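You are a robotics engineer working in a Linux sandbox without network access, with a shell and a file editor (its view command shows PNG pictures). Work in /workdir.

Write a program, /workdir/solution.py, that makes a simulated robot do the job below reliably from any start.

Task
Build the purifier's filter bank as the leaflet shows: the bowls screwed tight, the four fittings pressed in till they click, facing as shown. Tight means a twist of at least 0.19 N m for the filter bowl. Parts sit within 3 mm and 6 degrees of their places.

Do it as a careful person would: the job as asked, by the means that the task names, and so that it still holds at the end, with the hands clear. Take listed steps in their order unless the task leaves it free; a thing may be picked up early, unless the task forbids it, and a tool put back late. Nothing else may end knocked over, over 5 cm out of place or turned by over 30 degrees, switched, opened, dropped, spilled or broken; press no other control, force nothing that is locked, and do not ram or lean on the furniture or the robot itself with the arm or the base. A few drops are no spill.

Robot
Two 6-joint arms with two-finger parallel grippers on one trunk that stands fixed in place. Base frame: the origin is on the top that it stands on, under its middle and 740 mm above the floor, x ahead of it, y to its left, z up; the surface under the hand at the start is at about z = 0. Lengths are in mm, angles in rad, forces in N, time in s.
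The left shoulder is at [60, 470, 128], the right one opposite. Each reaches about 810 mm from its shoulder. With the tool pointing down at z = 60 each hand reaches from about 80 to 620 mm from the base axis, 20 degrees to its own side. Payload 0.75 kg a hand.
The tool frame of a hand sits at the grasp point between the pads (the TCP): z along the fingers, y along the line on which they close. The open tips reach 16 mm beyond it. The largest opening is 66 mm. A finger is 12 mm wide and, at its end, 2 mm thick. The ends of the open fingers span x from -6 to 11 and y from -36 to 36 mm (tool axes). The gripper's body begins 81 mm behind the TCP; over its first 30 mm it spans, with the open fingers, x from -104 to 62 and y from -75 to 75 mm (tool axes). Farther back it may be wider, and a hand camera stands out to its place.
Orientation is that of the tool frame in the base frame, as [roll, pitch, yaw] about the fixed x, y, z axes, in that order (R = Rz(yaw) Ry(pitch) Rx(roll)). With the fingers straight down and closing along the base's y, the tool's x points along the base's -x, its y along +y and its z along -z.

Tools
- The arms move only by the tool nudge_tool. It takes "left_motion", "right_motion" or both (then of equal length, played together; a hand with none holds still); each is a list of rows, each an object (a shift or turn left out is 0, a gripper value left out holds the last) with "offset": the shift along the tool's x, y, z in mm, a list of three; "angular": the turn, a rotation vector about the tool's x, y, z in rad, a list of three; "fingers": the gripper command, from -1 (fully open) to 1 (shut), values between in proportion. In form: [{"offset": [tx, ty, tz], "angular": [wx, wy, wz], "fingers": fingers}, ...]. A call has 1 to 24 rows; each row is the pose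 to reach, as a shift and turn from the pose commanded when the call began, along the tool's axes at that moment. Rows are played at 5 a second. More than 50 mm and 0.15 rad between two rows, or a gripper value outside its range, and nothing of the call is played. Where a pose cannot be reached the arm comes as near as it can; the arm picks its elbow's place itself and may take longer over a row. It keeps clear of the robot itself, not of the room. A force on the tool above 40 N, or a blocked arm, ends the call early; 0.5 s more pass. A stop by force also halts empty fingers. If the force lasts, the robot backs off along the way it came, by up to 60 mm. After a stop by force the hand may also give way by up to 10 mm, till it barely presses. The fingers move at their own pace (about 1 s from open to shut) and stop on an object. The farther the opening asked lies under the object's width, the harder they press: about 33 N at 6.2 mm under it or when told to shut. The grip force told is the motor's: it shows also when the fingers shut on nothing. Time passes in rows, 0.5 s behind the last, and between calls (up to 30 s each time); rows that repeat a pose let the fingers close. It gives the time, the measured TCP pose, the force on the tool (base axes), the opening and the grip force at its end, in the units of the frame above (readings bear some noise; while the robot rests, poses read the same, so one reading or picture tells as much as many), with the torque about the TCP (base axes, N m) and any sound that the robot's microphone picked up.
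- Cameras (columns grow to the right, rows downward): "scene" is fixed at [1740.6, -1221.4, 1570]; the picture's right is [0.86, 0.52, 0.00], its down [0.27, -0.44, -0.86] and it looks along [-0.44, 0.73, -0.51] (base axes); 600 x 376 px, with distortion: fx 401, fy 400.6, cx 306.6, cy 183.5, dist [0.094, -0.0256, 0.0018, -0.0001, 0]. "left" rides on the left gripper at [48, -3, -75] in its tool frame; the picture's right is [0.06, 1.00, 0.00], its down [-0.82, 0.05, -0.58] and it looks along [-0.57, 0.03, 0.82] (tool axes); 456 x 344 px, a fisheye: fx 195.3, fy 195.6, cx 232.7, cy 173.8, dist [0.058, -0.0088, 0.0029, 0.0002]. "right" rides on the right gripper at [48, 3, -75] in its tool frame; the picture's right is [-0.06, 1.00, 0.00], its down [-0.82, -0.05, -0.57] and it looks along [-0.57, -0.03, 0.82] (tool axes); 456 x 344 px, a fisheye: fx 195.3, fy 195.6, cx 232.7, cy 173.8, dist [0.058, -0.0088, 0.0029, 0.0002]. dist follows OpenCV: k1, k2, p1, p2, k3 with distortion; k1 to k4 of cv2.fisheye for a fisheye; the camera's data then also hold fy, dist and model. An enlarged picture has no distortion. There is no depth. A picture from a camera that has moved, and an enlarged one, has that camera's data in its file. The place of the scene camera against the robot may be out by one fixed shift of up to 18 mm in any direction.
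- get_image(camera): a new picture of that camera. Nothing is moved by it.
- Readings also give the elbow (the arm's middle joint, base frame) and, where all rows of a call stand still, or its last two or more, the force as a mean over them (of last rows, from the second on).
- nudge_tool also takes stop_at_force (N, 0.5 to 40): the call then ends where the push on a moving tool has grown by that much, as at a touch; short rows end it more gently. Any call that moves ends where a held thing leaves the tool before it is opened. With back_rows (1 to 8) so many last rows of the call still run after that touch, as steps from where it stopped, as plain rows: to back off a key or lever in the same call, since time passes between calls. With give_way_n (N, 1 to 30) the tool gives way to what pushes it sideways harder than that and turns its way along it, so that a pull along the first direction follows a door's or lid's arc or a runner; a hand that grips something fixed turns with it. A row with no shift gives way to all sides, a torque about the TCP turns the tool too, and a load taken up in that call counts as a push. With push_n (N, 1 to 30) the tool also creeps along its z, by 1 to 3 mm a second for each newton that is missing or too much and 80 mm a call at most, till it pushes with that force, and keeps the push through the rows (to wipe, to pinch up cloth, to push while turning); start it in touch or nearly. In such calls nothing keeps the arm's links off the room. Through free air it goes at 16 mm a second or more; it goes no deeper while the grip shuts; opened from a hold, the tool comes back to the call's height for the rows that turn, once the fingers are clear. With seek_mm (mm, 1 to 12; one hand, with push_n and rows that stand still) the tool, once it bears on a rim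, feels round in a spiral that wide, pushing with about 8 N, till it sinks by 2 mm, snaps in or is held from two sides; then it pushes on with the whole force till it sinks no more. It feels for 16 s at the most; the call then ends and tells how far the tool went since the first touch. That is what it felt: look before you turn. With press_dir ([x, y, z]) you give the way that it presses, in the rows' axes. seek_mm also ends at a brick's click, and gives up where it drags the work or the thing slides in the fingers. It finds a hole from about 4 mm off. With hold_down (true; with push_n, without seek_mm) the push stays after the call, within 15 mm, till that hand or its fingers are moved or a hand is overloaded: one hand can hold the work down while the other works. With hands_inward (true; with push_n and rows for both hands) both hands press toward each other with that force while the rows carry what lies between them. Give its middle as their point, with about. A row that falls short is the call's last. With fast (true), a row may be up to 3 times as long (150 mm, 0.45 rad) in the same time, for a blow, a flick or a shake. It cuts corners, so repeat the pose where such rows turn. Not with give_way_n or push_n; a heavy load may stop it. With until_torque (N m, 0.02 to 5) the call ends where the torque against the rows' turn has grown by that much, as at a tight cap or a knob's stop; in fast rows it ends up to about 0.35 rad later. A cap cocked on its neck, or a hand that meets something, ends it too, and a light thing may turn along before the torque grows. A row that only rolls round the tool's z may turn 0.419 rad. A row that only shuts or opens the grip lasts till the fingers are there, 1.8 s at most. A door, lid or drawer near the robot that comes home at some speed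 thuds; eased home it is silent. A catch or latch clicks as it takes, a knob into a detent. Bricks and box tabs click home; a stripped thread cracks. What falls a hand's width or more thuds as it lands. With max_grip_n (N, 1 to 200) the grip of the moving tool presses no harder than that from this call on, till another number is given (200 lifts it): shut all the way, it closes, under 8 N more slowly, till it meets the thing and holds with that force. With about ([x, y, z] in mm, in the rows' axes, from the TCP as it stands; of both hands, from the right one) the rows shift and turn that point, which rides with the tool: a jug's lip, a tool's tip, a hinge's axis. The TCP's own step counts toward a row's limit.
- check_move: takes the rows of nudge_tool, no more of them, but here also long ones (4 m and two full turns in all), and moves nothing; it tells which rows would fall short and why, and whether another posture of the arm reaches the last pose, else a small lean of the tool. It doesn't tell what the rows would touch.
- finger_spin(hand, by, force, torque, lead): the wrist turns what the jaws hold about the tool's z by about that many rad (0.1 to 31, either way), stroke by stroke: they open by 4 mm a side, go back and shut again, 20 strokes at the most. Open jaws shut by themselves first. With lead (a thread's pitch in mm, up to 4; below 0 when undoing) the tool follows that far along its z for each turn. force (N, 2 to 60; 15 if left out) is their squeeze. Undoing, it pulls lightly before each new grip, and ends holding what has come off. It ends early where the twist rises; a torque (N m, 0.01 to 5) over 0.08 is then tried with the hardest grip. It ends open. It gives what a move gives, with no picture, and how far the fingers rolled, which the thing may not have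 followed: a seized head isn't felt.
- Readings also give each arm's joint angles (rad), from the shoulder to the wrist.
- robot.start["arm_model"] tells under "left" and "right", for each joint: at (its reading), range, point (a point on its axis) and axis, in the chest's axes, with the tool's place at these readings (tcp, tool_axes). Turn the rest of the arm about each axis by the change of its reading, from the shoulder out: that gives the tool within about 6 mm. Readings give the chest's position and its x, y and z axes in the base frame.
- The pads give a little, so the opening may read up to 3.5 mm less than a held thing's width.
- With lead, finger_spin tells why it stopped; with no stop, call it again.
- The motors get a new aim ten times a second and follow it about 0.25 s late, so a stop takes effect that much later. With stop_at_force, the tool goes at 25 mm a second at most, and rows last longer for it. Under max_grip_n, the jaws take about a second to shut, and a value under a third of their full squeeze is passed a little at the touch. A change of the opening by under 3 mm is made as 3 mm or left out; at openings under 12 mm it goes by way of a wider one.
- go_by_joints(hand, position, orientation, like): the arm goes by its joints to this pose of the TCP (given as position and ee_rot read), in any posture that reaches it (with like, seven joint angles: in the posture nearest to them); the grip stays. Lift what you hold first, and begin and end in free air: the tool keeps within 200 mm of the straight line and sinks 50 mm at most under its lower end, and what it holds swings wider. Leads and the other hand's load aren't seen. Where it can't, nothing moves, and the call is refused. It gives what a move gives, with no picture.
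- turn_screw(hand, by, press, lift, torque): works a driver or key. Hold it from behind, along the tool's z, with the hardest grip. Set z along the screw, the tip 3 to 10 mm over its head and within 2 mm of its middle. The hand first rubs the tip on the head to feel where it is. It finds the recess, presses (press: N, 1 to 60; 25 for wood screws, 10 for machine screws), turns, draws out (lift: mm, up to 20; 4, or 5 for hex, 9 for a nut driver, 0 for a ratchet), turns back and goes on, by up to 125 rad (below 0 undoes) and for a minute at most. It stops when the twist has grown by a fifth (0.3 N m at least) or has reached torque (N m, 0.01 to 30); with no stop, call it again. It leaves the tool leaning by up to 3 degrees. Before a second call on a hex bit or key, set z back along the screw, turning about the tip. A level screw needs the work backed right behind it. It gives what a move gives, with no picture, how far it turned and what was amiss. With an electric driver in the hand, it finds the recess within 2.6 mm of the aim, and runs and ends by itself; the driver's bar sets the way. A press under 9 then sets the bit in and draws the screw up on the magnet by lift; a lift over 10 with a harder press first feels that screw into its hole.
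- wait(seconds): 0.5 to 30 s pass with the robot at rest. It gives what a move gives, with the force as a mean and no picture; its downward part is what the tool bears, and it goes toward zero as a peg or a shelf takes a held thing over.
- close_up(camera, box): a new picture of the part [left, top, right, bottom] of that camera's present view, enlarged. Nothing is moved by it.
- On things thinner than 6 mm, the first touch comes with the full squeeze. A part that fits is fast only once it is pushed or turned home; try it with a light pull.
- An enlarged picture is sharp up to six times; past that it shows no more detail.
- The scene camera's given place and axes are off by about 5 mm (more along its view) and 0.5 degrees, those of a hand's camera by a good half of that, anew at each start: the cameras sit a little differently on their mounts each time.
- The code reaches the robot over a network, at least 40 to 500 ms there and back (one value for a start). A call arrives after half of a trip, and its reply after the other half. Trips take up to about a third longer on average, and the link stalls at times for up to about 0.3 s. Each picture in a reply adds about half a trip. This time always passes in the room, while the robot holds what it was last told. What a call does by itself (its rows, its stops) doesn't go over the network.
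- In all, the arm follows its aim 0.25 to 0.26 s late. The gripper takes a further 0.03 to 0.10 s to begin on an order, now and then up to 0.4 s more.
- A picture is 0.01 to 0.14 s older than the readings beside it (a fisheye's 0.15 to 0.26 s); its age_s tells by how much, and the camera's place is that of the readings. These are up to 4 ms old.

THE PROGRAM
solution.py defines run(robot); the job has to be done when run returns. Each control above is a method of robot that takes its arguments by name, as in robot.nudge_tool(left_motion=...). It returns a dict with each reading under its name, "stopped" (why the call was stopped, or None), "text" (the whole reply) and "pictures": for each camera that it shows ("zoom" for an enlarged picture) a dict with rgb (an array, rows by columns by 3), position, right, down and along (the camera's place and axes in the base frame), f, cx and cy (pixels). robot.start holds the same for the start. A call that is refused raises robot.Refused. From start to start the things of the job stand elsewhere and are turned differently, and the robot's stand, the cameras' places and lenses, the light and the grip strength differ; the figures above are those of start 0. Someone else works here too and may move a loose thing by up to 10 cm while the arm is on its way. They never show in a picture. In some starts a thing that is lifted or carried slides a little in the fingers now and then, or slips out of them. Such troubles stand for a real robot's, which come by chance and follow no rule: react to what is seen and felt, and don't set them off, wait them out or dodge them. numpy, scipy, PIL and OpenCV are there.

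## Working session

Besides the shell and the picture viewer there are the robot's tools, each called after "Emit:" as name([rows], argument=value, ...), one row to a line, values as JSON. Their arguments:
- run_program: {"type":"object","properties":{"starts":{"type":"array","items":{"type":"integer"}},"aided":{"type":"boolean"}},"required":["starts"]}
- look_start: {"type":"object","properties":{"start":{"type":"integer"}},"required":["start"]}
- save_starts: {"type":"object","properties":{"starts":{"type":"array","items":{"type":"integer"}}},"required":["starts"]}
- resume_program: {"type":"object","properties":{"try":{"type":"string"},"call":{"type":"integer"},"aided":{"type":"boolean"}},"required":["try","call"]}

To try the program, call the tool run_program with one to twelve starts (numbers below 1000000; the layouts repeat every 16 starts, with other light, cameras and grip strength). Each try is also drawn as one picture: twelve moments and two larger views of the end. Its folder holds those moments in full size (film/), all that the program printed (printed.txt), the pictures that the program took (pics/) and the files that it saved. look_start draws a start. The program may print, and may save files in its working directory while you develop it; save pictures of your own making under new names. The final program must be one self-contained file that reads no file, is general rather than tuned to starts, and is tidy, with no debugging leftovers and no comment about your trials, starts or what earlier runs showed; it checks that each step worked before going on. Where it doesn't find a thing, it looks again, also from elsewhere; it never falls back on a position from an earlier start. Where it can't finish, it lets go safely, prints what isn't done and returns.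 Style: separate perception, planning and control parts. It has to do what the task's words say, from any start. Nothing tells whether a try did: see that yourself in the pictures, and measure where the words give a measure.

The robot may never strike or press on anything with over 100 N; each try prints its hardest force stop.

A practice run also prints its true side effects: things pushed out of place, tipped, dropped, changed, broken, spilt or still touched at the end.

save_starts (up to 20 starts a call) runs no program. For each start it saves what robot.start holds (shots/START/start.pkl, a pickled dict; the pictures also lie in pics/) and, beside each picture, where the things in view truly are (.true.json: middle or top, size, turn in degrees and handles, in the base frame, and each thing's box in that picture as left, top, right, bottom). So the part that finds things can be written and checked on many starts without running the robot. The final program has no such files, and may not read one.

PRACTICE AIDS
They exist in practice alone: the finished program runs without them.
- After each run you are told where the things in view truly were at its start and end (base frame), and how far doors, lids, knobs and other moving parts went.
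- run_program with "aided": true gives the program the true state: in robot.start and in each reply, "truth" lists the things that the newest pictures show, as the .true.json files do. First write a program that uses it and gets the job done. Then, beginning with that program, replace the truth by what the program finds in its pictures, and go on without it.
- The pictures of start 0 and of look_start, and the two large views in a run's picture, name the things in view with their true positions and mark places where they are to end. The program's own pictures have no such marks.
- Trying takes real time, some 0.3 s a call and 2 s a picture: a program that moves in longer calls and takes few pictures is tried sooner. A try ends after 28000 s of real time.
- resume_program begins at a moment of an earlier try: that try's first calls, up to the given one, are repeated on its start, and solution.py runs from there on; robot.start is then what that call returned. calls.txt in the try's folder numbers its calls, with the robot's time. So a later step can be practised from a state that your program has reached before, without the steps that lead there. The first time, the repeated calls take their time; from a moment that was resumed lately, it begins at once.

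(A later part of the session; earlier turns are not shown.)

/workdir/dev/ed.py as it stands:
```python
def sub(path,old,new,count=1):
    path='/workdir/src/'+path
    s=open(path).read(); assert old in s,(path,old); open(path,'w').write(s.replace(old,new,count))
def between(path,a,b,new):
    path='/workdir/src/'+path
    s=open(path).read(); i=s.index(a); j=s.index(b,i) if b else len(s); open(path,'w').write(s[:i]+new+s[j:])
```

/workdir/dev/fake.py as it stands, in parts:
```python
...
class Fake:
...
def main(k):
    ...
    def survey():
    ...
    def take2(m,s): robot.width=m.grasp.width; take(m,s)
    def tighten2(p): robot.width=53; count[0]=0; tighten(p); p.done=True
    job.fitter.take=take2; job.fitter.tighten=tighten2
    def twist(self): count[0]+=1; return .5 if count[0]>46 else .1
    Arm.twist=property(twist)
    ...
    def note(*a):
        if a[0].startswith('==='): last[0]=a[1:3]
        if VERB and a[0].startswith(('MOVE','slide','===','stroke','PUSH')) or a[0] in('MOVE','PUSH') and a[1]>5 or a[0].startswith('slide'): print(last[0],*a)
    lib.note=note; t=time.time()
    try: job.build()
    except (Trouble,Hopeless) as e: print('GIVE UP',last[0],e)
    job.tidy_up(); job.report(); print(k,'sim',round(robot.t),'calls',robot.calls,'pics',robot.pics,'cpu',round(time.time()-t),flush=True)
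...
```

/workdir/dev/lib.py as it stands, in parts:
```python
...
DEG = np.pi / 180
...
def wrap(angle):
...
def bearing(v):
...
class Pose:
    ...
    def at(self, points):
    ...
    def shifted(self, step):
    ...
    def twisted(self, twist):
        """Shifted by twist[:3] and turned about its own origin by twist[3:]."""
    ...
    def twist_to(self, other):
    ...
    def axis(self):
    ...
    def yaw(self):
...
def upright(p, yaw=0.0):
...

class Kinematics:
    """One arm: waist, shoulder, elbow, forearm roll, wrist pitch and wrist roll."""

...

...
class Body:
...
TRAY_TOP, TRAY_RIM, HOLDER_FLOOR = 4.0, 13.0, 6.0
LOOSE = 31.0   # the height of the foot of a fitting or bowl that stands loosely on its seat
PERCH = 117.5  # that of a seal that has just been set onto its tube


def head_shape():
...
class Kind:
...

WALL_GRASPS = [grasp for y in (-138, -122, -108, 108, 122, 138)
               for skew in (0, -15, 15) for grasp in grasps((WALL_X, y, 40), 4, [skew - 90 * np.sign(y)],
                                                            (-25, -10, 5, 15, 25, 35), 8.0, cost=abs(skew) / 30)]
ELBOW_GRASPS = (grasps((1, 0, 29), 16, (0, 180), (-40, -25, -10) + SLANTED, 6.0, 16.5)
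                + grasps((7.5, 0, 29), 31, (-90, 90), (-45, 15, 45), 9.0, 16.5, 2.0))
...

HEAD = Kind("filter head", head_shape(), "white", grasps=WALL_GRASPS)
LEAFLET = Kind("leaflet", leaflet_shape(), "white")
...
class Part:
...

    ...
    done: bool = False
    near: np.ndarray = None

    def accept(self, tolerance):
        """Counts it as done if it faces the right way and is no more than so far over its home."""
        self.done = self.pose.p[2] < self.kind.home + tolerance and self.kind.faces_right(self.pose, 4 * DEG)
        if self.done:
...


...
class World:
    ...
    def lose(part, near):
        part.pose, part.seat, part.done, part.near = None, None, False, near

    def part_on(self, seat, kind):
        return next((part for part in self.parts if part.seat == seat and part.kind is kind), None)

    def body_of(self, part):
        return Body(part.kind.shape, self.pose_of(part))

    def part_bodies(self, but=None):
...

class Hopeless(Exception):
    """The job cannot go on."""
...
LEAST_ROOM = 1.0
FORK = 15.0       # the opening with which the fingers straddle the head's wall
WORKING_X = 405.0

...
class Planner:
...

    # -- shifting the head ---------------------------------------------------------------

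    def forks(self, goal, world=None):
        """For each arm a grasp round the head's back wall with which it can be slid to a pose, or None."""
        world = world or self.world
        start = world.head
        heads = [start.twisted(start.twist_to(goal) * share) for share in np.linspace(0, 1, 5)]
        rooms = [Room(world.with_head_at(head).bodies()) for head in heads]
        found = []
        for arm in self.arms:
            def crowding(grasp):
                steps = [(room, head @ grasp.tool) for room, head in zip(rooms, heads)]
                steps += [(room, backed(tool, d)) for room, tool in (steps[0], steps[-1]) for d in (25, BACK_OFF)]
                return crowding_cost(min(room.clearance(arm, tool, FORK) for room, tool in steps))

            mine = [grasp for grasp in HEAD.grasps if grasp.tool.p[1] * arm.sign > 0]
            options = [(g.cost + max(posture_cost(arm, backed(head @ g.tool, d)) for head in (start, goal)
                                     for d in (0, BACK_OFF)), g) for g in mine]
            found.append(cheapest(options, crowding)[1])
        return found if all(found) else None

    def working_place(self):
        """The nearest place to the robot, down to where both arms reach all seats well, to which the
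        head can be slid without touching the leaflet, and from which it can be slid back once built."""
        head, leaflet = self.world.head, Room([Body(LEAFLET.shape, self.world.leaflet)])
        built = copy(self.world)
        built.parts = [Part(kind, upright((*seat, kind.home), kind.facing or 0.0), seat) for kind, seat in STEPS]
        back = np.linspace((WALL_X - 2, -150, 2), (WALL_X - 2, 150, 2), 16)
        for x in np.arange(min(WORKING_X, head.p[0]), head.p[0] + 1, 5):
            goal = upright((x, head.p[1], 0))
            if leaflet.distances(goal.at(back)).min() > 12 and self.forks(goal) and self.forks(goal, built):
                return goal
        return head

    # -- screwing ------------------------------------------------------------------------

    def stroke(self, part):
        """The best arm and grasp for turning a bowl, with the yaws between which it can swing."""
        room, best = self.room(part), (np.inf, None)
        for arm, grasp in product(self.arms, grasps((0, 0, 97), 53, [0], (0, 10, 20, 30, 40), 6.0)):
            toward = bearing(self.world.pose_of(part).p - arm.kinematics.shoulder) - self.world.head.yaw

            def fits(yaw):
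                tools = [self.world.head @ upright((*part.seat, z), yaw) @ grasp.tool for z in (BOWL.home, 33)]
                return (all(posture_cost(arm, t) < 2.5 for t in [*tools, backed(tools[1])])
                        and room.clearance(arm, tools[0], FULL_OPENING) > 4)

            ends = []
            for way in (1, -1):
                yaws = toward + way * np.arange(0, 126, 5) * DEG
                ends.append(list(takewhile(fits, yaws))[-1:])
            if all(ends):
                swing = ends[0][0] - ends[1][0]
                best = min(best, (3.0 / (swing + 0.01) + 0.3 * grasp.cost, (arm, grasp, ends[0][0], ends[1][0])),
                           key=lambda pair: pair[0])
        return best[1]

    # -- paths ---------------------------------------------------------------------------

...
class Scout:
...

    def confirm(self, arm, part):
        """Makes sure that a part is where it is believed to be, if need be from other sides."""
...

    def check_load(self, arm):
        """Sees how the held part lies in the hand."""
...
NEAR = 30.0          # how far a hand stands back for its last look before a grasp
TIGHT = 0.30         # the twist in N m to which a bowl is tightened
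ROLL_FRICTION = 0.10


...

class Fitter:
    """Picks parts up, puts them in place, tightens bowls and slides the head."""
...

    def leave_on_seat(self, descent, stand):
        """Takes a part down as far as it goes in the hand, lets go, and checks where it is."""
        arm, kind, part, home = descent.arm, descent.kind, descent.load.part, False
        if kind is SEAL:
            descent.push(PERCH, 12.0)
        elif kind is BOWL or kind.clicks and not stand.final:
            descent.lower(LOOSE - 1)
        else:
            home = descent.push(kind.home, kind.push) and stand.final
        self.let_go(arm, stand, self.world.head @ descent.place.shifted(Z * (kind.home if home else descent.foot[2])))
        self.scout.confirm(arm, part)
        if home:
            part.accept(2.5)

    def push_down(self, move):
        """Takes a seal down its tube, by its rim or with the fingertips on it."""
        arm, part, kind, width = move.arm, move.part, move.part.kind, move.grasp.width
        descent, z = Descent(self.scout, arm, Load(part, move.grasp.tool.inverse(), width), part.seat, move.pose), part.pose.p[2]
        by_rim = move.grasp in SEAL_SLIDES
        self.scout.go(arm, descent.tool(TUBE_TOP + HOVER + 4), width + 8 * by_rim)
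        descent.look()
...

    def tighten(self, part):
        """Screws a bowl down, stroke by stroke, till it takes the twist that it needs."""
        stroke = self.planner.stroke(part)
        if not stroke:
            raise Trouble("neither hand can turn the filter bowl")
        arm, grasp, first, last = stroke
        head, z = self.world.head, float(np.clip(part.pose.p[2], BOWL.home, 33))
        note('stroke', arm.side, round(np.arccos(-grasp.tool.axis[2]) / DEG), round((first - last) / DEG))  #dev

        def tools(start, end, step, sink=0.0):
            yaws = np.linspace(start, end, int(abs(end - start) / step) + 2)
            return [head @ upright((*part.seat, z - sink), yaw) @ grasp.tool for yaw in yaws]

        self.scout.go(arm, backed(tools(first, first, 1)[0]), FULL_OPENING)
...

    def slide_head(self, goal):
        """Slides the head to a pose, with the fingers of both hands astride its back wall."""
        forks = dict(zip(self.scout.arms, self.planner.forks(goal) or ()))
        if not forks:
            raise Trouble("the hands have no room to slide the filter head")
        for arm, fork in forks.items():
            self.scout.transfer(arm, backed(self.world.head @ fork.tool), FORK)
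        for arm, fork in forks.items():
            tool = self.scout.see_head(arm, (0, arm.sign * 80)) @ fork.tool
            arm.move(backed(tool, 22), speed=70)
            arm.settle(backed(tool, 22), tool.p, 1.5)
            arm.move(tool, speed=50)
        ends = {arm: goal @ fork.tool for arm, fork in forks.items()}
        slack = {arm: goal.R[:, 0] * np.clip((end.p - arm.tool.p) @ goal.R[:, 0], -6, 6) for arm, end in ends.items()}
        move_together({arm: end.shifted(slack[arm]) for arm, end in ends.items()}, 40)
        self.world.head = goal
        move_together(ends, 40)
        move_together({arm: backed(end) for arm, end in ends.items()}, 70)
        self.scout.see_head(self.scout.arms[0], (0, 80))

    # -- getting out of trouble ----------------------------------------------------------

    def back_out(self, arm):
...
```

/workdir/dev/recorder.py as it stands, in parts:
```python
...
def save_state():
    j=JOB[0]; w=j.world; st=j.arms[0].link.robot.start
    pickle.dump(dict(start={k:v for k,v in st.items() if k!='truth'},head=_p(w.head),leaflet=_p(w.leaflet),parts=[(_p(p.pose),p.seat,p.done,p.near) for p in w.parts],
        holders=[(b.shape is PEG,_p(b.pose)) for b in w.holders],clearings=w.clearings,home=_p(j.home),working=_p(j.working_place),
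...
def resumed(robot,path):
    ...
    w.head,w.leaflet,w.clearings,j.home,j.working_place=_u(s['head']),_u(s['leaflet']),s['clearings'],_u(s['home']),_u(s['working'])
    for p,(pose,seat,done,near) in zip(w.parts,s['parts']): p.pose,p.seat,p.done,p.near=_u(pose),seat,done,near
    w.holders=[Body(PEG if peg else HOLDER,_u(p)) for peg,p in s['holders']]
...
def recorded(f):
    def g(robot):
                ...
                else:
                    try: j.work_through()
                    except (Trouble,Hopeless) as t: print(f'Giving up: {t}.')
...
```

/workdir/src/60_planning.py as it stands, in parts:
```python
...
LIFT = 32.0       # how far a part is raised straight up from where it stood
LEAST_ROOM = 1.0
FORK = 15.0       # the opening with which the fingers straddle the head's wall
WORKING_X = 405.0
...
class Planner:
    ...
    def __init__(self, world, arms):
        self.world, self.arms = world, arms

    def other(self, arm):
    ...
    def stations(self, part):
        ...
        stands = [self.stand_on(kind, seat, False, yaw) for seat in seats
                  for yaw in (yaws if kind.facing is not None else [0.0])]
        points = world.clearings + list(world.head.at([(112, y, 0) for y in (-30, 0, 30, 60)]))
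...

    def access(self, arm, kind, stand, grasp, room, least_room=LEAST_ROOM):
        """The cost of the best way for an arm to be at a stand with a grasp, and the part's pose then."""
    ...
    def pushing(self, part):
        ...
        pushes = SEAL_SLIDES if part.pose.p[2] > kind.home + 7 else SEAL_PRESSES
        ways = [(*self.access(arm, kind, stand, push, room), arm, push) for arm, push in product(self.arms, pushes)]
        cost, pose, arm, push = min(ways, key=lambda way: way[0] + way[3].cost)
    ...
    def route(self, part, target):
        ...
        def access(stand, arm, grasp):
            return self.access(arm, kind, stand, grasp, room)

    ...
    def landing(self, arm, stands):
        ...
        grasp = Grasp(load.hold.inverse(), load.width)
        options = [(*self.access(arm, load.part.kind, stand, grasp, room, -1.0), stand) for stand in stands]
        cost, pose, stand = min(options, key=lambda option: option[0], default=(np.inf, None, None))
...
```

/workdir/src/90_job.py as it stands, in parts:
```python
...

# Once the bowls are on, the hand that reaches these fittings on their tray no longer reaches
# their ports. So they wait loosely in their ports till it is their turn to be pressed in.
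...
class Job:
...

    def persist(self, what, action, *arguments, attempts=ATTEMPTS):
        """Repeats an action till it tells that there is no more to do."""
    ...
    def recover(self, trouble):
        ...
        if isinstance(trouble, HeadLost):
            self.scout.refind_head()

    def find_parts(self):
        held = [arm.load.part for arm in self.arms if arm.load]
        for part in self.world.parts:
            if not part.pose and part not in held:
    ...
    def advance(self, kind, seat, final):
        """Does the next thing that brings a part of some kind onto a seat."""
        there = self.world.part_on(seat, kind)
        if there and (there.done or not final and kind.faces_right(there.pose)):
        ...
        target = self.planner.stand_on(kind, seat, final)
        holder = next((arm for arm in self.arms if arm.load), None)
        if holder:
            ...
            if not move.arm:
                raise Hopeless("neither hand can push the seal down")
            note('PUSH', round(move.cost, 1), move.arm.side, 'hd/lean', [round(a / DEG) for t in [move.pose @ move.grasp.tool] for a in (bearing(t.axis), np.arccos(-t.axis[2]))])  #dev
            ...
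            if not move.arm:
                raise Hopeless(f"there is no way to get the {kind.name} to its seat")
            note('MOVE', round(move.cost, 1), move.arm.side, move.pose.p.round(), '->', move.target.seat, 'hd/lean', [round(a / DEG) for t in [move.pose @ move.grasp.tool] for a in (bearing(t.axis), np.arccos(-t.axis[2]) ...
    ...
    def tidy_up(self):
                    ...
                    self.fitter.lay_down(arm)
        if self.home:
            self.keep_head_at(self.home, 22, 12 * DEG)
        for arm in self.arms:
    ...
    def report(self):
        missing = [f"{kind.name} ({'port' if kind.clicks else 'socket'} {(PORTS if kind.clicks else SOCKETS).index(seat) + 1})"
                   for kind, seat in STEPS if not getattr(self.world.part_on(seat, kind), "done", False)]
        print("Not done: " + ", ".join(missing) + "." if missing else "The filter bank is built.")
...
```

```bash
cd /workdir; cp -r src src_ctx8
python3 - <<'E'
import sys; sys.path.insert(0,'dev')
from ed import *
# ---- things
sub('24_things.py','''LOOSE = 31.0 ''','''LOOSE = 31.0 ''')
sub('24_things.py','''    near: np.ndarray = None

    def accept''','''    near: np.ndarray = None
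    clicked: bool = False    # a fitting was heard to click home
    turned: float = 0.0      # how far a bowl has been screwed down

    def accept''')
sub('24_things.py','''        part.pose, part.seat, part.done, part.near = None, None, False, near
''','''        part.pose, part.seat, part.done, part.near, part.turned = None, None, False, near, 0.0
''')
between('24_things.py','WALL_GRASPS =','ELBOW_GRASPS =','''# To slide the head, the open fingers straddle its back wall, or its outer bowls once these are tight.
WALL_FORKS = [grasp for y, skew in product((-138, -122, -108, 108, 122, 138), (0, -15, 15))
              for grasp in grasps((WALL_X, y, 40), 15, [skew - 90 * np.sign(y)], (-25, -10, 5, 15, 25, 35), 8.0,
                                  cost=abs(skew) / 30)]
BOWL_FORKS = [grasp for (x, y), skew in product(SOCKETS[::2], (0, 15, 30))
              for grasp in grasps((x, y, 120), 63, [(skew - 90) * np.sign(y)], (5, 15, 25, 35, 45), 6.0, cost=skew / 30)]
''')
sub('24_things.py','HEAD = Kind("filter head", head_shape(), "white", grasps=WALL_GRASPS)','HEAD = Kind("filter head", head_shape(), "white")')
sub('24_things.py','''    def part_on(self, seat, kind):
        return next((part for part in self.parts if part.seat == seat and part.kind is kind), None)
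''','''    def part_on(self, seat, kind):
        return next((part for part in self.parts if part.seat == seat and part.kind is kind), None)

    def is_done(self, kind, seat):
        return any(part.done for part in self.parts if part.seat == seat and part.kind is kind)
''')
# ---- planning
sub('60_planning.py','''FORK = 15.0       # the opening with which the fingers straddle the head's wall
''','')
between('60_planning.py','    def forks(self, goal','    # -- screwing','''    def forks(self, goal, world=None):
        """For each arm a way to straddle the head so that it can be slid to a pose, or None."""
        world = world or self.world
        start = world.head
        heads = [start.twisted(start.twist_to(goal) * share) for share in np.linspace(0, 1, 5)]
        rooms = [Room(world.with_head_at(head).bodies()) for head in heads]
        choice = WALL_FORKS + (BOWL_FORKS if all(world.is_done(BOWL, seat) for seat in SOCKETS) else [])
        found = []
        for arm in self.arms:
            def crowding(fork):
                steps = [(room, head @ fork.tool) for room, head in zip(rooms, heads)]
                steps += [(room, backed(tool, d)) for room, tool in (steps[0], steps[-1]) for d in (25, BACK_OFF)]
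                return crowding_cost(min(room.clearance(arm, tool, fork.width) for room, tool in steps))

            options = [(fork.cost + max(posture_cost(arm, backed(head @ fork.tool, d))
                                        for head, d in product((start, goal), (0, BACK_OFF))), fork)
                       for fork in choice if fork.tool.p[1] * arm.sign > 0]
            found.append(cheapest(options, crowding)[1])
        return found if all(found) else None

    def working_place(self):
        """The nearest place to the robot, down to where both arms reach all seats well, to which the
        head can be slid without touching the leaflet, and from which it can be slid back once built."""
        head, leaflet = self.world.head, Room([Body(LEAFLET.shape, self.world.leaflet)])
        built = copy(self.world)
        built.parts = [Part(kind, upright((*seat, kind.home), kind.facing or 0.0), seat, True) for kind, seat in STEPS]
        back = np.linspace((WALL_X - 2, -150, 2), (WALL_X - 2, 150, 2), 16)
        for x in np.arange(min(WORKING_X, head.p[0]), head.p[0] + 1, 5):
            goal = upright((x, head.p[1], 0))
            if leaflet.distances(goal.at(back)).min() > 15 and self.forks(goal) and self.forks(goal, built):
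                return goal
        return head

''')
between('60_planning.py','    def stroke(self, part):','    # -- paths','''    def stroke(self, part):
        """The best arm and grasp for turning a bowl, with the yaws between which it can swing. The
        steeper the hand stands, the better it feels the twist."""
        room, best = self.room(part), (np.inf, None)
        for arm, grasp in product(self.arms, grasps((0, 0, 97), 53, [0], (0, 8, 15, 22, 30, 40), 6.0)):
            toward = bearing(self.world.pose_of(part).p - arm.kinematics.shoulder) - self.world.head.yaw

            def fits(yaw):
                tools = [self.world.head @ upright((*part.seat, z), yaw) @ grasp.tool for z in (BOWL.home, THREAD_START)]
                return (all(posture_cost(arm, tool) < 2.6 for tool in [*tools, backed(tools[1])])
                        and room.clearance(arm, tools[0], FULL_OPENING) > 4)

            ends = [list(takewhile(fits, toward + way * np.arange(0, 126, 5) * DEG))[-1:] for way in (1, -1)]
            if all(ends) and ends[0][0] - ends[1][0] > 0.5:
                (first,), (last,) = ends
                best = min(best, (3.0 / (first - last) + 2.5 * lean_of(grasp.tool), (arm, grasp, first, last)),
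                           key=lambda pair: pair[0])
        return best[1]

''')
sub('10_geometry.py','''class Kinematics:''','''def lean_of(tool):
    return float(np.arccos(np.clip(-tool.axis[2], -1, 1)))


class Kinematics:''')
sub('24_things.py','''PERCH = 117.5  # that of a seal that has just been set onto its tube
''','''PERCH = 117.5  # that of a seal that has just been set onto its tube
THREAD_START, PITCH = 32.5, 3.0
''')
# ---- scout
between('70_scout.py','    def confirm(self, arm, part):','    def check_load','''    def examine(self, arm, part):
        """Whether a part is where it is believed to be, if need be as seen from other sides."""
        if self.see_part(arm, part):
            return True
        middle, looks = self.world.pose_of(part).at(part.kind.middle), 0
        for other, heading in product((arm, self.planner.other(arm)), (0.0, 0.7, -0.5)):
            if looks < 3 and self.go_to_see(other, middle, 110 + part.kind.height / 2, heading, 0.15):
                looks += 1
                if self.see_part(other, part, 20 if part.kind is SEAL and part.seat else 4):
                    return True
        return False

    def confirm(self, arm, part):
        """Makes sure that a part is where it is believed to be."""
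        if not self.examine(arm, part):
            if not part.seat:
                self.tracker.doubt(part)
            self.world.lose(part, self.world.pose_of(part).at(part.kind.middle))
            raise Trouble(f"the {part.kind.name} is not where it should be")

''')
# ---- skills
sub('80_skills.py','''TIGHT = 0.30         # the twist in N m to which a bowl is tightened
ROLL_FRICTION = 0.10
''','')
sub('80_skills.py','''class Fitter:''','''class Screwing:
    """Screws a bowl down stroke by stroke. The hand presses on it all the while, which keeps the
    loose head from turning along till the bowl is well tight. Twists are in N m."""

    PRESS = 9.0
    FREE_RUN = 800 * DEG   # how far a bowl surely turns before it meets its seat
    RISING, TIGHT = 0.17, 0.38
    PAD_MOMENT = 0.33      # the most that the pads bear across the bowl, which a leaning wrist feels too

    def __init__(self, scout, part, arm, grasp, first, last):
        self.scout, self.part, self.arm, self.grasp, self.first, self.last = scout, part, arm, grasp, first, last
        self.head, self.yaw = scout.world.head, first
        self.doubt = self.PAD_MOMENT * np.tan(lean_of(grasp.tool))

    @property
    def height(self):
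        return max(THREAD_START - PITCH * self.part.turned / (2 * np.pi), BOWL.home)

    def tool(self, yaw, sink=0.0):
        return self.head @ upright((*self.part.seat, self.height - sink), yaw) @ self.grasp.tool

    def swing(self, yaw, sink=0.0):
        """The poses by which the hand goes round to a yaw."""
        yaws, self.yaw = np.linspace(self.yaw, yaw, int(abs(yaw - self.yaw) / 0.13) + 2)[1:], yaw
        return [self.tool(step, sink) for step in yaws]

    def take_hold(self):
        arm = self.arm
        arm.follow([arm.model.readings(tool) for tool in self.swing(self.first)], rest=2)
        self.head = self.scout.see_head(arm, self.part.seat)
        arm.settle(self.tool(self.first), self.tool(self.first).p, 1.0)
        arm.grip(0)
        if not arm.grips(self.grasp.width):
            raise Trouble("the filter bowl is not between the fingers")

    def stroke(self):
        """Turns on for one stroke, by small steps near the seat. Tells whether the bowl is tight,
        as shown by the twist or by the head, which begins to turn along."""
        arm, part, head_yaws = self.arm, self.part, []
        log = []  #dev
        while self.yaw > self.last + 0.01:
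            free = 0.0 if arm.twist > self.RISING + self.doubt else self.FREE_RUN - part.turned
            step = min(np.clip(free, 5 * DEG, 37 * DEG), self.yaw - self.last)
            part.turned += step
            arm.press(self.swing(self.yaw - step, 1.0), arm.tool.p, self.PRESS)
            log.append(round(arm.twist, 2))  #dev
            if not arm.grips(self.grasp.width):
                raise Trouble("the filter bowl has slipped from the fingers")
            twist = arm.twist
            head_yaws = head_yaws + [self.scout.see_head(arm, part.seat).yaw] if twist > self.RISING else []
            if twist > self.TIGHT + self.doubt or head_yaws and wrap(head_yaws[0] - head_yaws[-1]) > 2.5 * DEG:
                note('  tight', round(part.turned / DEG), log, np.array(head_yaws) / DEG)  #dev
                return True
        note('  turned', round(part.turned / DEG), log, arm.opening, 'head', self.scout.world.head.p[:2], round(self.scout.world.head.yaw / DEG, 1))  #dev
        return False

    def run(self):
        """Tells whether the bowl got tight."""
        arm, part, tight = self.arm, self.part, False
        self.scout.go(arm, backed(self.tool(self.first)), FULL_OPENING)
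        self.head = self.scout.see_head(arm, part.seat)
        arm.move(self.tool(self.first), speed=70)
        while not tight and part.turned < 2 * self.FREE_RUN:
            self.take_hold()
            tight = self.stroke()
            part.pose = upright((*part.seat, self.height))
            arm.relax()
            arm.grip(FULL_OPENING)
        arm.move(backed(arm.tool), speed=80, rest=2, free=False)
        return tight


class Fitter:''')
between('80_skills.py','    # -- screwing','    # -- shifting the head','''    def tighten(self, part):
        stroke = self.planner.stroke(part)
        if not stroke:
            raise Cramped("neither hand can turn the filter bowl")
        note('stroke', stroke[0].side, round(lean_of(stroke[1].tool) / DEG), round((stroke[2] - stroke[3]) / DEG))  #dev
        if not Screwing(self.scout, part, *stroke).run():
            part.turned = 0.0
            self.scout.confirm(stroke[0], part)
            raise Trouble("the filter bowl turns without getting tight")
        self.scout.examine(stroke[0], part)
        part.accept(5.0 if part.turned > Screwing.FREE_RUN else 2.5)

''')
between('80_skills.py','    def slide_head','    # -- getting out','''    def slide_head(self, goal):
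        """Slides the head to a pose, with the fingers of both hands astride it."""
        forks = dict(zip(self.scout.arms, self.planner.forks(goal) or ()))
        if not forks:
            raise Hopeless("the hands have no room to slide the filter head")
        note('forks', [(fork.width, fork.tool.p.round(), round(lean_of(fork.tool) / DEG)) for fork in forks.values()])  #dev
        for arm, fork in forks.items():
            self.scout.transfer(arm, backed(self.world.head @ fork.tool), fork.width)
        for arm, fork in forks.items():
            tool = self.scout.see_head(arm, (0, arm.sign * 80)) @ fork.tool
            arm.move(backed(tool, 30), speed=70)
            arm.settle(backed(tool, 30), tool.p, 1.5)
            arm.move(tool, speed=50)
        ends = {arm: goal @ fork.tool for arm, fork in forks.items()}
        slack = {arm: goal.R[:, 0] * np.clip((end.p - arm.tool.p) @ goal.R[:, 0], -6, 6) for arm, end in ends.items()}
        move_together({arm: end.shifted(slack[arm]) for arm, end in ends.items()}, 40)
        self.world.head = goal
        move_together(ends, 40)
        move_together({arm: backed(end) for arm, end in ends.items()}, 70)
        self.scout.see_head(self.scout.arms[0], (0, 80))

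''')
between('80_skills.py','    def leave_on_seat','    def push_down','''    def leave_on_seat(self, descent, stand):
        """Takes a part down as far as it goes in the hand, lets go, and checks where it is."""
        arm, kind, part, home = descent.arm, descent.kind, descent.load.part, False
        if kind is SEAL:
            descent.push(PERCH, 12.0)
        elif kind is BOWL or kind.clicks and not stand.final:
            descent.lower(LOOSE - 1)
        elif kind.clicks:
            descent.lower(descent.foot[2])
            home = part.clicked = part.clicked or descent.push(kind.home, kind.push)
        else:
            home = descent.push(kind.home, kind.push) and arm.grips(descent.load.width) and stand.final
        self.let_go(arm, stand, self.world.head @ descent.place.shifted(Z * (kind.home if home else descent.foot[2])))
        if home:
            self.scout.examine(arm, part)
            part.accept(2.5)
        else:
            self.scout.confirm(arm, part)

''')
sub('50_control.py','''class Hopeless(Exception):''','''class Cramped(Trouble):
    """No arm gets at something with the head where it is."""


class Hopeless(Exception):''')
E
python3 build.py dev; cat build.py | head -40
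cat > dev/t31.py <<'E'
from setup import *
for k in LAY:
    j=make(k); w=j.world; pl=j.planner; wp=pl.working_place(); print(k,'work',round(wp.p[0]),end=' | ')
    w.head=wp
    for kind,seat in SET_READY:
        part=next(p for p in w.parts if p.kind is kind); print(kind.name[:5],end=' ')
        for off in (-17,0,17):
            m=pl.route(part,pl.stand_on(kind,seat,False,kind.facing+off*DEG)); print(round(m.cost,1),'' if m.arm and m.target.seat==seat else '*',end=' ')
    built(j,15); print('||',end=' ')
    for n,(kind,seat) in zip((15,17),SET_READY):
        built(j,n); part=next(p for p in w.parts if p.kind is kind); print(kind.name[:5],end=' ')
        g=next(p for p in w.parts if p.kind is GAUGE)
        for off in (-17,0,17):
            g.pose,g.seat=upright((*PORTS[1],27.5),off*DEG),PORTS[1]
            part.pose,part.seat=upright((*seat,27.5),kind.facing+off*DEG),seat
            m=pl.route(part,pl.stand_on(kind,seat)); print(round(m.cost,1),'' if m.arm and m.target.seat==seat else '*',end=' ')
        part.pose=upright((*seat,26),kind.facing)
    part=next(p for p in w.parts if p.kind is STOPPER); m=pl.route(part,pl.stand_on(STOPPER,PORTS[2])); print('stop',round(m.cost,1), 'back',[f.width for f in pl.forks(upright((j.home.p[0],wp.p[1],0),j.home.yaw)) or []],flush=True)
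E
cd dev; export OMP_NUM_THREADS=1 OPENBLAS_NUM_THREADS=1; time python3 t31.py
```

```text
"""build.py [dev]: joins src/*.py into solution.py; with 'dev' the #dev lines stay and the recorder is appended."""
import sys,glob
parts=[open(f).read().strip('\n') for f in sorted(glob.glob('/workdir/src/*.py'))]
text='\n\n\n'.join(parts)+'\n'
open('/workdir/dev/lib.py','w').write(text+'\n\ndef note(*a): pass\n')
if len(sys.argv)>1:
    text+='\n\n'+open('/workdir/dev/recorder.py').read()
    for extra in sys.argv[2:]: text+='\n\n'+open(extra).read()
    text+='\n\nrun=recorded(run)\n'
else: text=''.join(l for l in text.splitlines(True) if '#dev' not in l)
open('/workdir/solution.py','w').write(text)
compile(text,'solution.py','exec')
0 work 405 | blue  9.1 * 8.8 * 5.3  press 6.1  2.9  1.7  || blue  2.5  2.3  2.4  press 3.3  1.8  3.9  stop 7.9 back [15, 15]
1 work 405 | blue  9.4  3.9  3.1  press 2.9  1.5  1.1  || blue  2.4  2.1  2.3  press 5.9  3.6  5.4  stop 6.9 back [15, 63]
2 work 415 | blue  10.0 * 4.3  3.4  press 3.6  2.0  1.3  || blue  2.4  2.1  2.3  press 6.9  3.7  6.0  stop 7.2 back [15, 15]
3 work 420 | blue  9.8 * 9.6 * 9.2 * press 7.0 * 3.2  2.0  || blue  2.6  2.3  2.4  press 4.1  2.6  4.5  stop 8.2 back [15, 63]
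5 work 430 | blue  10.0 * 9.8 * 9.5 * press 8.6 * 4.3  3.1  || blue  2.5  2.3  2.4  press 5.9  3.7  5.9  stop 8.4 back [15, 15]
6 work 410 | blue  11.1 * 11.0 * 9.9 * press 4.9  3.2  2.4  || blue  2.4  2.2  2.3  press 6.0  3.6  5.5  stop 7.2 back [63, 15]
7 work 405 | blue  9.5 * 9.7 * 9.1 * press 3.4  1.9  1.0  || blue  2.4  2.2  2.3  press 5.4  3.7  4.9  stop 7.0 back [63, 15]
9 work 425 | blue  10.3 * 10.9 * 10.0 * press 8.2  2.4  1.8  || blue  2.4  2.1  2.3  press 8.8  4.4  6.7  stop 7.7 back [63, 15]
11 work 405 | blue  9.2 * 5.5  4.3  press 3.2  1.7  1.1  || blue  2.4  2.2  2.3  press 5.6  3.7  5.1  stop 7.1 back [15, 15]
13 work 440 | blue  11.1 * 6.4  3.8  press 5.7  4.0  3.4  || blue  2.4  2.1  2.5  press 10.0  5.1  8.3  stop 7.9 back [15, 15]
14 work 402 | blue  8.6 * 8.7 * 4.9  press 5.7  2.7  1.7  || blue  2.5  2.3  2.4  press 3.2  1.7  3.9  stop 7.9 back [15, 15]
15 work 405 | blue  7.9 * 3.7  2.9  press 2.9  1.6  1.3  || blue  2.4  2.1  2.3  press 6.0  3.6  5.6  stop 6.7 back [15, 63]
real	1m24.903s
user	1m2.772s
sys	0m22.075s
```

```bash
cd /workdir; python3 - <<'E'
import sys; sys.path.insert(0,'dev')
from ed import *
sub('60_planning.py','.min() > 15 and self.forks','.min() > 10 and self.forks')
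E
python3 build.py dev; cat > dev/t32.py <<'E'
from setup import *
for k in (0,3,5,9,13,15):
    j=make(k); w=j.world; pl=j.planner; wp=pl.working_place(); print(k,'work',round(wp.p[0]),round(wp.p[1]))
    built(j,18); part=next(p for p in w.parts if p.kind is STOPPER)
    for dx,yaw in ((0,0),(0,-7),(0,7),(20,0),(-10,0)):
        w.head=upright(wp.p+X*dx,yaw*DEG); t=pl.stand_on(STOPPER,PORTS[2]); room=pl.room(part); src=pl.stand_of(part); res=[]
        for arm,g in product(j.arms,STOPPER.grasps):
            c,pose=pl.access(arm,STOPPER,t,g,room)
            if c<np.inf:
                tool=pose@g.tool; cs=pl.access(arm,STOPPER,src,g,room)[0]
                res.append((round(c+g.cost+cs,1),arm.side[0],'g',round(g.cost,1),'src',round(cs,1),'post',round(posture_cost(arm,tool),1),'crowd',round(c-posture_cost(arm,tool),1),'hd',round(wrap(bearing(tool.axis)-w.head.yaw)/DEG),'lean',round(lean_of(tool)/DEG),'cam',round(bearing(tool.R[:,0])/DEG)))
        print('  ',dx,yaw,len(res),*[' '.join(map(str,r)) for r in sorted(res)[:2]],sep=' | ',flush=True)
E
cd dev; export OMP_NUM_THREADS=1 OPENBLAS_NUM_THREADS=1; time python3 t32.py
```

```text
0 work 405 -33
   | 0 | 0 | 7 | 7.9 l g 1.0 src 3.4 post 0.9 crowd 2.6 hd -110 lean 55 cam 70 | 8.9 l g 0.8 src 3.3 post 0.8 crowd 4.0 hd -110 lean 50 cam 70
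   | 0 | -7 | 4 | 9.1 l g 1.0 src 3.4 post 1.9 crowd 2.8 hd -110 lean 55 cam 63 | 10.4 l g 0.8 src 3.3 post 2.1 crowd 4.3 hd -110 lean 50 cam 63
   | 0 | 7 | 8 | 7.0 l g 0.4 src 3.0 post 0.8 crowd 2.8 hd -120 lean 40 cam 67 | 7.2 l g 0.6 src 3.2 post 0.8 crowd 2.7 hd -120 lean 45 cam 67
   | 20 | 0 | 4 | 8.3 l g 1.0 src 3.4 post 1.2 crowd 2.7 hd -110 lean 55 cam 70 | 9.6 l g 0.8 src 3.3 post 1.3 crowd 4.2 hd -110 lean 50 cam 70
   | -10 | 0 | 7 | 8.0 l g 1.0 src 3.4 post 1.0 crowd 2.6 hd -110 lean 55 cam 70 | 8.2 l g 0.4 src 3.0 post 1.8 crowd 3.0 hd -120 lean 40 cam 60
3 work 415 -38
   | 0 | 0 | 5 | 8.0 l g 1.0 src 3.4 post 1.0 crowd 2.6 hd -110 lean 55 cam 70 | 9.2 l g 0.8 src 3.2 post 1.1 crowd 4.1 hd -110 lean 50 cam 70
   | 0 | -7 | 4 | 10.2 l g 1.0 src 3.4 post 3.0 crowd 2.8 hd -110 lean 55 cam 63 | 11.6 l g 0.8 src 3.2 post 3.2 crowd 4.4 hd -110 lean 50 cam 63
   | 0 | 7 | 7 | 7.6 l g 0.4 src 2.9 post 1.4 crowd 2.9 hd -120 lean 40 cam 67 | 7.7 l g 0.6 src 3.1 post 1.2 crowd 2.8 hd -120 lean 45 cam 67
   | 20 | 0 | 4 | 9.1 l g 1.0 src 3.4 post 1.9 crowd 2.8 hd -110 lean 55 cam 70 | 10.5 l g 0.8 src 3.2 post 2.2 crowd 4.3 hd -110 lean 50 cam 70
   | -10 | 0 | 7 | 7.9 l g 1.0 src 3.4 post 0.9 crowd 2.6 hd -110 lean 55 cam 70 | 8.9 l g 0.8 src 3.2 post 0.8 crowd 4.0 hd -110 lean 50 cam 70
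5 work 425 -28
   | 0 | 0 | 4 | 8.2 l g 1.0 src 3.4 post 1.1 crowd 2.6 hd -110 lean 55 cam 70 | 9.3 l g 0.8 src 3.2 post 1.2 crowd 4.2 hd -110 lean 50 cam 70
   | 0 | -7 | 4 | 10.6 l g 1.0 src 3.4 post 3.4 crowd 2.9 hd -110 lean 55 cam 63 | 12.0 l g 0.8 src 3.2 post 3.6 crowd 4.4 hd -110 lean 50 cam 63
   | 0 | 7 | 7 | 7.7 l g 0.4 src 2.8 post 1.6 crowd 2.9 hd -120 lean 40 cam 67 | 7.8 l g 0.6 src 3.1 post 1.4 crowd 2.8 hd -120 lean 45 cam 67
   | 20 | 0 | 4 | 9.4 l g 1.0 src 3.4 post 2.2 crowd 2.8 hd -110 lean 55 cam 70 | 10.8 l g 0.8 src 3.2 post 2.4 crowd 4.3 hd -110 lean 50 cam 70
   | -10 | 0 | 7 | 7.9 l g 1.0 src 3.4 post 0.9 crowd 2.6 hd -110 lean 55 cam 70 | 8.9 l g 0.8 src 3.2 post 0.9 crowd 4.1 hd -110 lean 50 cam 70
9 work 420 26
   | 0 | 0 | 7 | 7.3 l g 0.4 src 2.9 post 1.0 crowd 3.1 hd -120 lean 40 cam 60 | 7.7 l g 0.6 src 3.1 post 1.0 crowd 3.0 hd -120 lean 45 cam 60
   | 0 | -7 | 4 | 8.1 l g 1.0 src 3.4 post 1.0 crowd 2.7 hd -110 lean 55 cam 63 | 9.2 l g 0.8 src 3.2 post 1.0 crowd 4.2 hd -110 lean 50 cam 63
   | 0 | 7 | 8 | 6.5 l g 0.4 src 2.9 post 0.7 crowd 2.6 hd -120 lean 40 cam 67 | 7.0 l g 0.6 src 3.1 post 0.8 crowd 2.6 hd -120 lean 45 cam 67
   | 20 | 0 | 7 | 7.9 l g 1.0 src 3.4 post 0.9 crowd 2.6 hd -110 lean 55 cam 70 | 8.8 l g 0.8 src 3.2 post 0.8 crowd 4.0 hd -110 lean 50 cam 70
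   | -10 | 0 | 8 | 6.8 l g 0.4 src 2.9 post 0.7 crowd 2.8 hd -120 lean 40 cam 60 | 7.2 l g 0.6 src 3.1 post 0.8 crowd 2.7 hd -120 lean 45 cam 60
13 work 435 27
   | 0 | 0 | 7 | 7.9 l g 1.0 src 3.4 post 1.0 crowd 2.6 hd -110 lean 55 cam 70 | 8.5 l g 0.4 src 2.9 post 1.8 crowd 3.4 hd -120 lean 40 cam 60
   | 0 | -7 | 4 | 8.9 l g 1.0 src 3.4 post 1.6 crowd 2.9 hd -110 lean 55 cam 63 | 10.1 l g 0.8 src 3.3 post 1.6 crowd 4.4 hd -110 lean 50 cam 63
   | 0 | 7 | 8 | 6.6 l g 0.4 src 2.9 post 0.7 crowd 2.7 hd -120 lean 40 cam 67 | 7.0 l g 0.6 src 3.1 post 0.7 crowd 2.6 hd -120 lean 45 cam 67
   | 20 | 0 | 4 | 8.1 l g 1.0 src 3.4 post 1.1 crowd 2.6 hd -110 lean 55 cam 70 | 9.3 l g 0.8 src 3.3 post 1.1 crowd 4.1 hd -110 lean 50 cam 70
   | -10 | 0 | 7 | 7.7 l g 0.4 src 2.9 post 1.2 crowd 3.2 hd -120 lean 40 cam 60 | 7.9 l g 1.0 src 3.4 post 1.0 crowd 2.6 hd -110 lean 55 cam 70
15 work 405 25
   | 0 | 0 | 8 | 6.7 l g 0.4 src 2.9 post 0.7 crowd 2.7 hd -120 lean 40 cam 60 | 7.1 l g 0.6 src 3.1 post 0.8 crowd 2.7 hd -120 lean 45 cam 60
   | 0 | -7 | 7 | 7.9 l g 1.0 src 3.4 post 1.0 crowd 2.6 hd -110 lean 55 cam 63 | 8.7 l g 0.4 src 2.9 post 1.8 crowd 3.7 hd -120 lean 40 cam 53
   | 0 | 7 | 10 | 6.4 l g 0.2 src 2.7 post 0.7 crowd 2.9 hd -130 lean 35 cam 57 | 6.5 l g 0.4 src 2.9 post 0.7 crowd 2.6 hd -120 lean 40 cam 67
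   | 20 | 0 | 7 | 7.7 l g 0.4 src 2.9 post 1.3 crowd 3.2 hd -120 lean 40 cam 60 | 7.9 l g 1.0 src 3.4 post 1.0 crowd 2.6 hd -110 lean 55 cam 70
   | -10 | 0 | 8 | 6.6 l g 0.4 src 2.9 post 0.7 crowd 2.6 hd -120 lean 40 cam 60 | 7.1 l g 0.6 src 3.1 post 0.8 crowd 2.6 hd -120 lean 45 cam 60
real	0m34.488s
user	0m25.729s
sys	0m8.740s
```

```bash
cd /workdir; python3 - <<'E'
import sys; sys.path.insert(0,'dev')
from ed import *
between('90_job.py','# Once the bowls','    def persist','''# Once the bowls are on, the hand that reaches these fittings on their tray no longer reaches their
# ports. So they wait loosely in their ports, turned aside, till it is their turn to be fitted.
SET_READY = [(INLET, PORTS[0]), (GAUGE, PORTS[1])]
TURNED_ASIDE = 16 * DEG
ATTEMPTS = 9


class Job:
    """Works through the leaflet's steps, and takes up again what goes wrong."""

    def __init__(self, robot):
        link = Link(robot)
        self.world, self.arms = World(), [Arm(link, "left"), Arm(link, "right")]
        self.scout = Scout(self.world, self.arms)
        self.fitter, self.planner = Fitter(self.scout), self.scout.planner
        self.home = self.working_place = None

    def prepare(self):
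        self.scout.calibrate()
        self.scout.survey()
        self.home = self.world.head
        self.persist("finding the parts", self.find_parts)
        self.working_place = self.planner.working_place()

    def build(self):
        self.work_through(SET_READY, final=False)
        self.work_through(STEPS)
        self.persist("checking the fittings", self.inspect)
        self.work_through(STEPS)

    def work_through(self, steps, final=True):
        for kind, seat in steps:
            if not self.world.is_done(kind, seat):
                note('=== STEP', kind.name, seat[1], final)  #dev
                self.planner.least_room = LEAST_ROOM
                self.keep_head_at(self.working_place, 20, 6 * DEG)
                self.persist(f"fitting the {kind.name}", self.advance, kind, seat, final)

    def inspect(self):
        """Looks at how the fittings face, in case a hand has brushed one."""
        note('=== STEP', 'inspect')  #dev
        for part in self.world.parts:
            if part.kind.facing is not None and self.scout.look_round(self.arms[int(part.seat[1] < 0)], part):
                part.accept(2.5)
        return True

''')
sub('90_job.py','''            self.scout.refind_head()
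''','''            self.scout.refind_head()
        if isinstance(trouble, Cramped):
            self.planner.least_room = TIGHT_ROOM
            self.keep_head_at(self.working_place, 6, 2 * DEG)
''')
between('90_job.py','        there = self.world.part_on(seat, kind)','        holder = ','''        there, yaw = self.world.part_on(seat, kind), None if final else kind.facing + TURNED_ASIDE
        if there and (there.done if final else abs(wrap(there.pose.yaw - yaw)) < 7 * DEG):
            return True
        self.find_parts()
        target = self.planner.stand_on(kind, seat, final, yaw)
''')
sub('90_job.py','raise Hopeless("neither hand can push','raise Cramped("neither hand can push')
sub('90_job.py','raise Hopeless(f"there is no way','raise Cramped(f"there is no way')
sub('90_job.py','''        job.build()
''','''        job.prepare()
        job.build()
''')
sub('90_job.py','''if not getattr(self.world.part_on(seat, kind), "done", False)]''','''if not self.world.is_done(kind, seat)]''')
sub('90_job.py','''        if self.home:
            self.keep''','''        note('=== STEP', 'tidy')  #dev
        if self.home:
            self.keep''')
sub('60_planning.py','''LEAST_ROOM = 1.0
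''','''LEAST_ROOM, TIGHT_ROOM = 1.0, -1.0   # the room to spare round a hand as a rule, and at a pinch
''')
sub('60_planning.py','''        self.world, self.arms = world, arms
''','''        self.world, self.arms, self.least_room = world, arms, LEAST_ROOM
''')
sub('60_planning.py','def access(self, arm, kind, stand, grasp, room, least_room=LEAST_ROOM):','def access(self, arm, kind, stand, grasp, room, least_room):')
sub('60_planning.py','self.access(arm, kind, stand, push, room), arm, push) for arm, push in product(self.arms, pushes)]','self.access(arm, kind, stand, push, room, self.least_room), arm, push)\n                for arm, push in product(self.arms, pushes)]')
sub('60_planning.py','return self.access(arm, kind, stand, grasp, room)','return self.access(arm, kind, stand, grasp, room, self.least_room)')
sub('60_planning.py','grasp, room, -1.0), stand)','grasp, room, TIGHT_ROOM), stand)')
sub('60_planning.py','for yaw in (yaws if kind.facing is not None else [0.0])]','for yaw in (yaws + 15 * DEG if kind.facing is not None else [0.0])]')
between('70_scout.py','    def examine(self, arm, part):','    def confirm','''    def look_round(self, arm, part):
        """Whether a part is where it is believed to be, as seen from one of several sides."""
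        middle, looks = self.world.pose_of(part).at(part.kind.middle), 0
        for other, heading in product((arm, self.planner.other(arm)), (0.0, 0.7, -0.5)):
            if looks < 3 and self.go_to_see(other, middle, 110 + part.kind.height / 2, heading, 0.15):
                looks += 1
                if self.see_part(other, part, 20 if part.kind is SEAL and part.seat else 4):
                    return True
        return False

    def examine(self, arm, part):
        return self.see_part(arm, part) or self.look_round(arm, part)

''')
import re
s=open('dev/recorder.py').read()
s=s.replace("parts=[(_p(p.pose),p.seat,p.done,p.near) for p in w.parts]","parts=[(_p(p.pose),p.seat,p.done,p.near,p.clicked,p.turned) for p in w.parts]")
s=s.replace("for p,(pose,seat,done,near) in zip(w.parts,s['parts']): p.pose,p.seat,p.done,p.near=_u(pose),seat,done,near","for p,(pose,seat,done,near,*more) in zip(w.parts,s['parts']): p.pose,p.seat,p.done,p.near,p.clicked,p.turned=_u(pose),seat,done,near,*(more or (False,0.))")
s=s.replace("try: j.work_through()","try: (j.work_through(STEPS),j.persist('checking',j.inspect),j.work_through(STEPS)) if any(p.done for p in j.world.parts) else j.build()")
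open('dev/recorder.py','w').write(s)
s=open('dev/fake.py').read()
s=s.replace("def tighten2(p): robot.width=53; count[0]=0; tighten(p); p.done=True","def tighten2(p): robot.width=53; count[0]=p; tighten(p)")
s=s.replace("def twist(self): count[0]+=1; return .5 if count[0]>46 else .1","def twist(self): return .7 if count[0].turned>915*DEG else .05")
s=s.replace("try: job.build()","try: job.prepare(); job.build()").replace("'stroke','PUSH')) or","'stroke','PUSH')) or a[0] in('stroke','forks') or")
open('dev/fake.py','w').write(s)
E
python3 build.py dev; export OMP_NUM_THREADS=1 OPENBLAS_NUM_THREADS=1; cd dev; (python3 fake.py 5 9 3 > /tmp/f1.txt 2>&1 &) ; python3 fake.py 13 1 6 > /tmp/f2.txt 2>&1; sleep 5; cat /tmp/f1.txt /tmp/f2.txt | cut -c1-170
```

```text
('blue inlet elbow', -123.0) slide from [462.1 -27.6   0. ] 10.6 to [425.  -27.6   0. ] 0.0
('blue inlet elbow', -123.0) forks [(15, array([-66., 122.,  48.]), 15), (15, array([ -66., -106.,   48.]), 5)]
('blue inlet elbow', -123.0) MOVE 6.4 left [614. 368.   6.] -> (46.1, -123.0) hd/lean [-87, 55]
('filter bowl', 82.0) stroke left 15 140
('filter bowl', 0.0) stroke right 15 100
('filter bowl', -82.0) stroke right 0 250
('pressure gauge', -41.0) MOVE 5.3 right [471. -69.  30.] -> (46.1, -41.0) hd/lean [116, 25]
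('red stopper', 41.0) MOVE 8.2 left [600. 197.   6.] -> (46.1, 41.0) hd/lean [-90, 55]
('tidy',) slide from [425.  -27.6   0. ] 0.0 to [462.1 -27.6   0. ] 10.6
('tidy',) forks [(15, array([-66., 138.,  48.]), 15), (15, array([ -66., -138.,   48.]), 15)]
The filter bank is built.
5 sim 1263 calls 627 pics 216 cpu 36
('blue inlet elbow', -123.0) slide from [537.8  25.5   0. ] 4.7 to [420.   25.5   0. ] 0.0
('blue inlet elbow', -123.0) forks [(15, array([-66., 109.,  48.]), 25), (15, array([ -67., -108.,   48.]), 15)]
('blue inlet elbow', -123.0) MOVE 11.5 left [610. 431.   6.] -> (46.1, -41.0) hd/lean [-78, 35]
('mineral cartridge', 82.0) MOVE 7.1 right [ 530. -279.    4.] -> (-17.0, 82.0) hd/lean [90, 45]
('filter bowl', 82.0) stroke left 0 250
('filter bowl', 0.0) stroke left 15 100
   path right 47 clear 16.9 52.3 16.9 ('filter bowl', -82.0)
('filter bowl', -82.0) stroke right 8 120
('pressure gauge', -41.0) MOVE 6.2 right [466. -15.  30.] -> (46.1, -41.0) hd/lean [106, 35]
('red stopper', 41.0) MOVE 7.3 left [620. 259.   6.] -> (46.1, 41.0) hd/lean [10, 40]
('tidy',) slide from [420.   25.5   0. ] 0.0 to [537.8  25.5   0. ] 4.7
('tidy',) forks [(63, array([-17.,  82., 126.]), 25), (15, array([ -66., -138.,   48.]), 15)]
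The filter bank is built.
9 sim 1324 calls 656 pics 225 cpu 43
('blue inlet elbow', -123.0) slide from [454.9 -38.3   0. ] -1.8 to [415.  -38.3   0. ] 0.0
('blue inlet elbow', -123.0) forks [(15, array([-66., 108.,  48.]), 15), (15, array([ -66., -104.,   47.]), 10)]
   path right 13 clear -1.3 119.3 -1.3 ('blue inlet elbow', -123.0)
('blue inlet elbow', -123.0) MOVE 8.7 left [577. 348.   6.] -> (46.1, -41.0) hd/lean [-84, 45]
('filter bowl', 82.0) stroke left 15 130
('filter bowl', 0.0) stroke right 15 130
('filter bowl', -82.0) stroke right 0 250
('red stopper', 41.0) MOVE 8.0 left [576. 177.   6.] -> (46.1, 41.0) hd/lean [-90, 55]
('tidy',) slide from [415.  -38.3   0. ] 0.0 to [454.9 -38.3   0. ] -1.8
('tidy',) forks [(15, array([-66., 138.,  48.]), 15), (63, array([-17., -81., 126.]), 15)]
The filter bank is built.
3 sim 1290 calls 642 pics 223 cpu 39
('blue inlet elbow', -123.0) slide from [520.8  27.    0. ] -8.8 to [435.  27.   0.] 0.0
('blue inlet elbow', -123.0) forks [(15, array([-66., 120.,  48.]), 5), (15, array([ -66., -108.,   48.]), 15)]
('mineral cartridge', 82.0) MOVE 9.2 right [ 535. -278.    4.] -> (-17.0, 82.0) hd/lean [110, 45]
('filter bowl', 82.0) MOVE 8.1 right [ 447. -198.    4.] -> None hd/lean [-10, 45]
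('filter bowl', 82.0) stroke left 0 250
('filter bowl', 0.0) stroke left 15 90
('filter bowl', -82.0) stroke right 15 130
('pressure gauge', -41.0) MOVE 7.5 right [481. -14.  31.] -> (46.1, -41.0) hd/lean [106, 35]
('red stopper', 41.0) MOVE 7.9 left [606. 246.   6.] -> (46.1, 41.0) hd/lean [-90, 55]
('tidy',) slide from [435.  27.   0.] 0.0 to [520.8  27.    0. ] -8.8
('tidy',) forks [(15, array([-66., 138.,  48.]), 15), (15, array([ -66., -138.,   48.]), 15)]
The filter bank is built.
13 sim 1307 calls 654 pics 223 cpu 39
('blue inlet elbow', -123.0) slide from [508.8  21.6   0. ] 3.7 to [405.   21.6   0. ] 0.0
('blue inlet elbow', -123.0) forks [(15, array([-66., 108.,  48.]), 15), (15, array([ -66., -106.,   48.]), 5)]
('mineral cartridge', 82.0) MOVE 6.4 right [ 516. -289.    4.] -> (-17.0, 82.0) hd/lean [90, 45]
('filter bowl', 82.0) stroke left 0 250
('filter bowl', 0.0) stroke left 15 110
('filter bowl', -82.0) MOVE 5.3 right [ 503. -532.   28.] -> (-17.0, -82.0) hd/lean [-106, 40]
('filter bowl', -82.0) stroke right 8 160
('pressure gauge', -41.0) MOVE 5.3 right [451. -19.  30.] -> (46.1, -41.0) hd/lean [116, 35]
('red stopper', 41.0) MOVE 6.9 left [569. 236.   6.] -> (46.1, 41.0) hd/lean [-60, 40]
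('tidy',) slide from [405.   21.6   0. ] 0.0 to [508.8  21.6   0. ] 3.7
('tidy',) forks [(15, array([-66., 138.,  48.]), 15), (63, array([-17., -83., 126.]), 35)]
The filter bank is built.
1 sim 1250 calls 621 pics 214 cpu 44
('blue inlet elbow', -123.0) slide from [483.1  14.8   0. ] -6.0 to [405.   14.8   0. ] 0.0
('blue inlet elbow', -123.0) forks [(15, array([-67., 108.,  48.]), 15), (15, array([ -66., -108.,   48.]), 15)]
('blue inlet elbow', -123.0) MOVE 9.8 left [608. 409.   6.] -> (46.1, -41.0) hd/lean [-92, 35]
('filter bowl', 82.0) stroke left 0 250
('filter bowl', 0.0) stroke left 15 100
('filter bowl', -82.0) stroke right 0 180
('red stopper', 41.0) MOVE 6.9 left [587. 238.   6.] -> (46.1, 41.0) hd/lean [10, 40]
('tidy',) slide from [405.   14.8   0. ] 0.0 to [483.1  14.8   0. ] -6.0
('tidy',) forks [(63, array([-17.,  82., 126.]), 25), (15, array([ -66., -138.,   48.]), 15)]
The filter bank is built.
6 sim 1298 calls 646 pics 223 cpu 37
```

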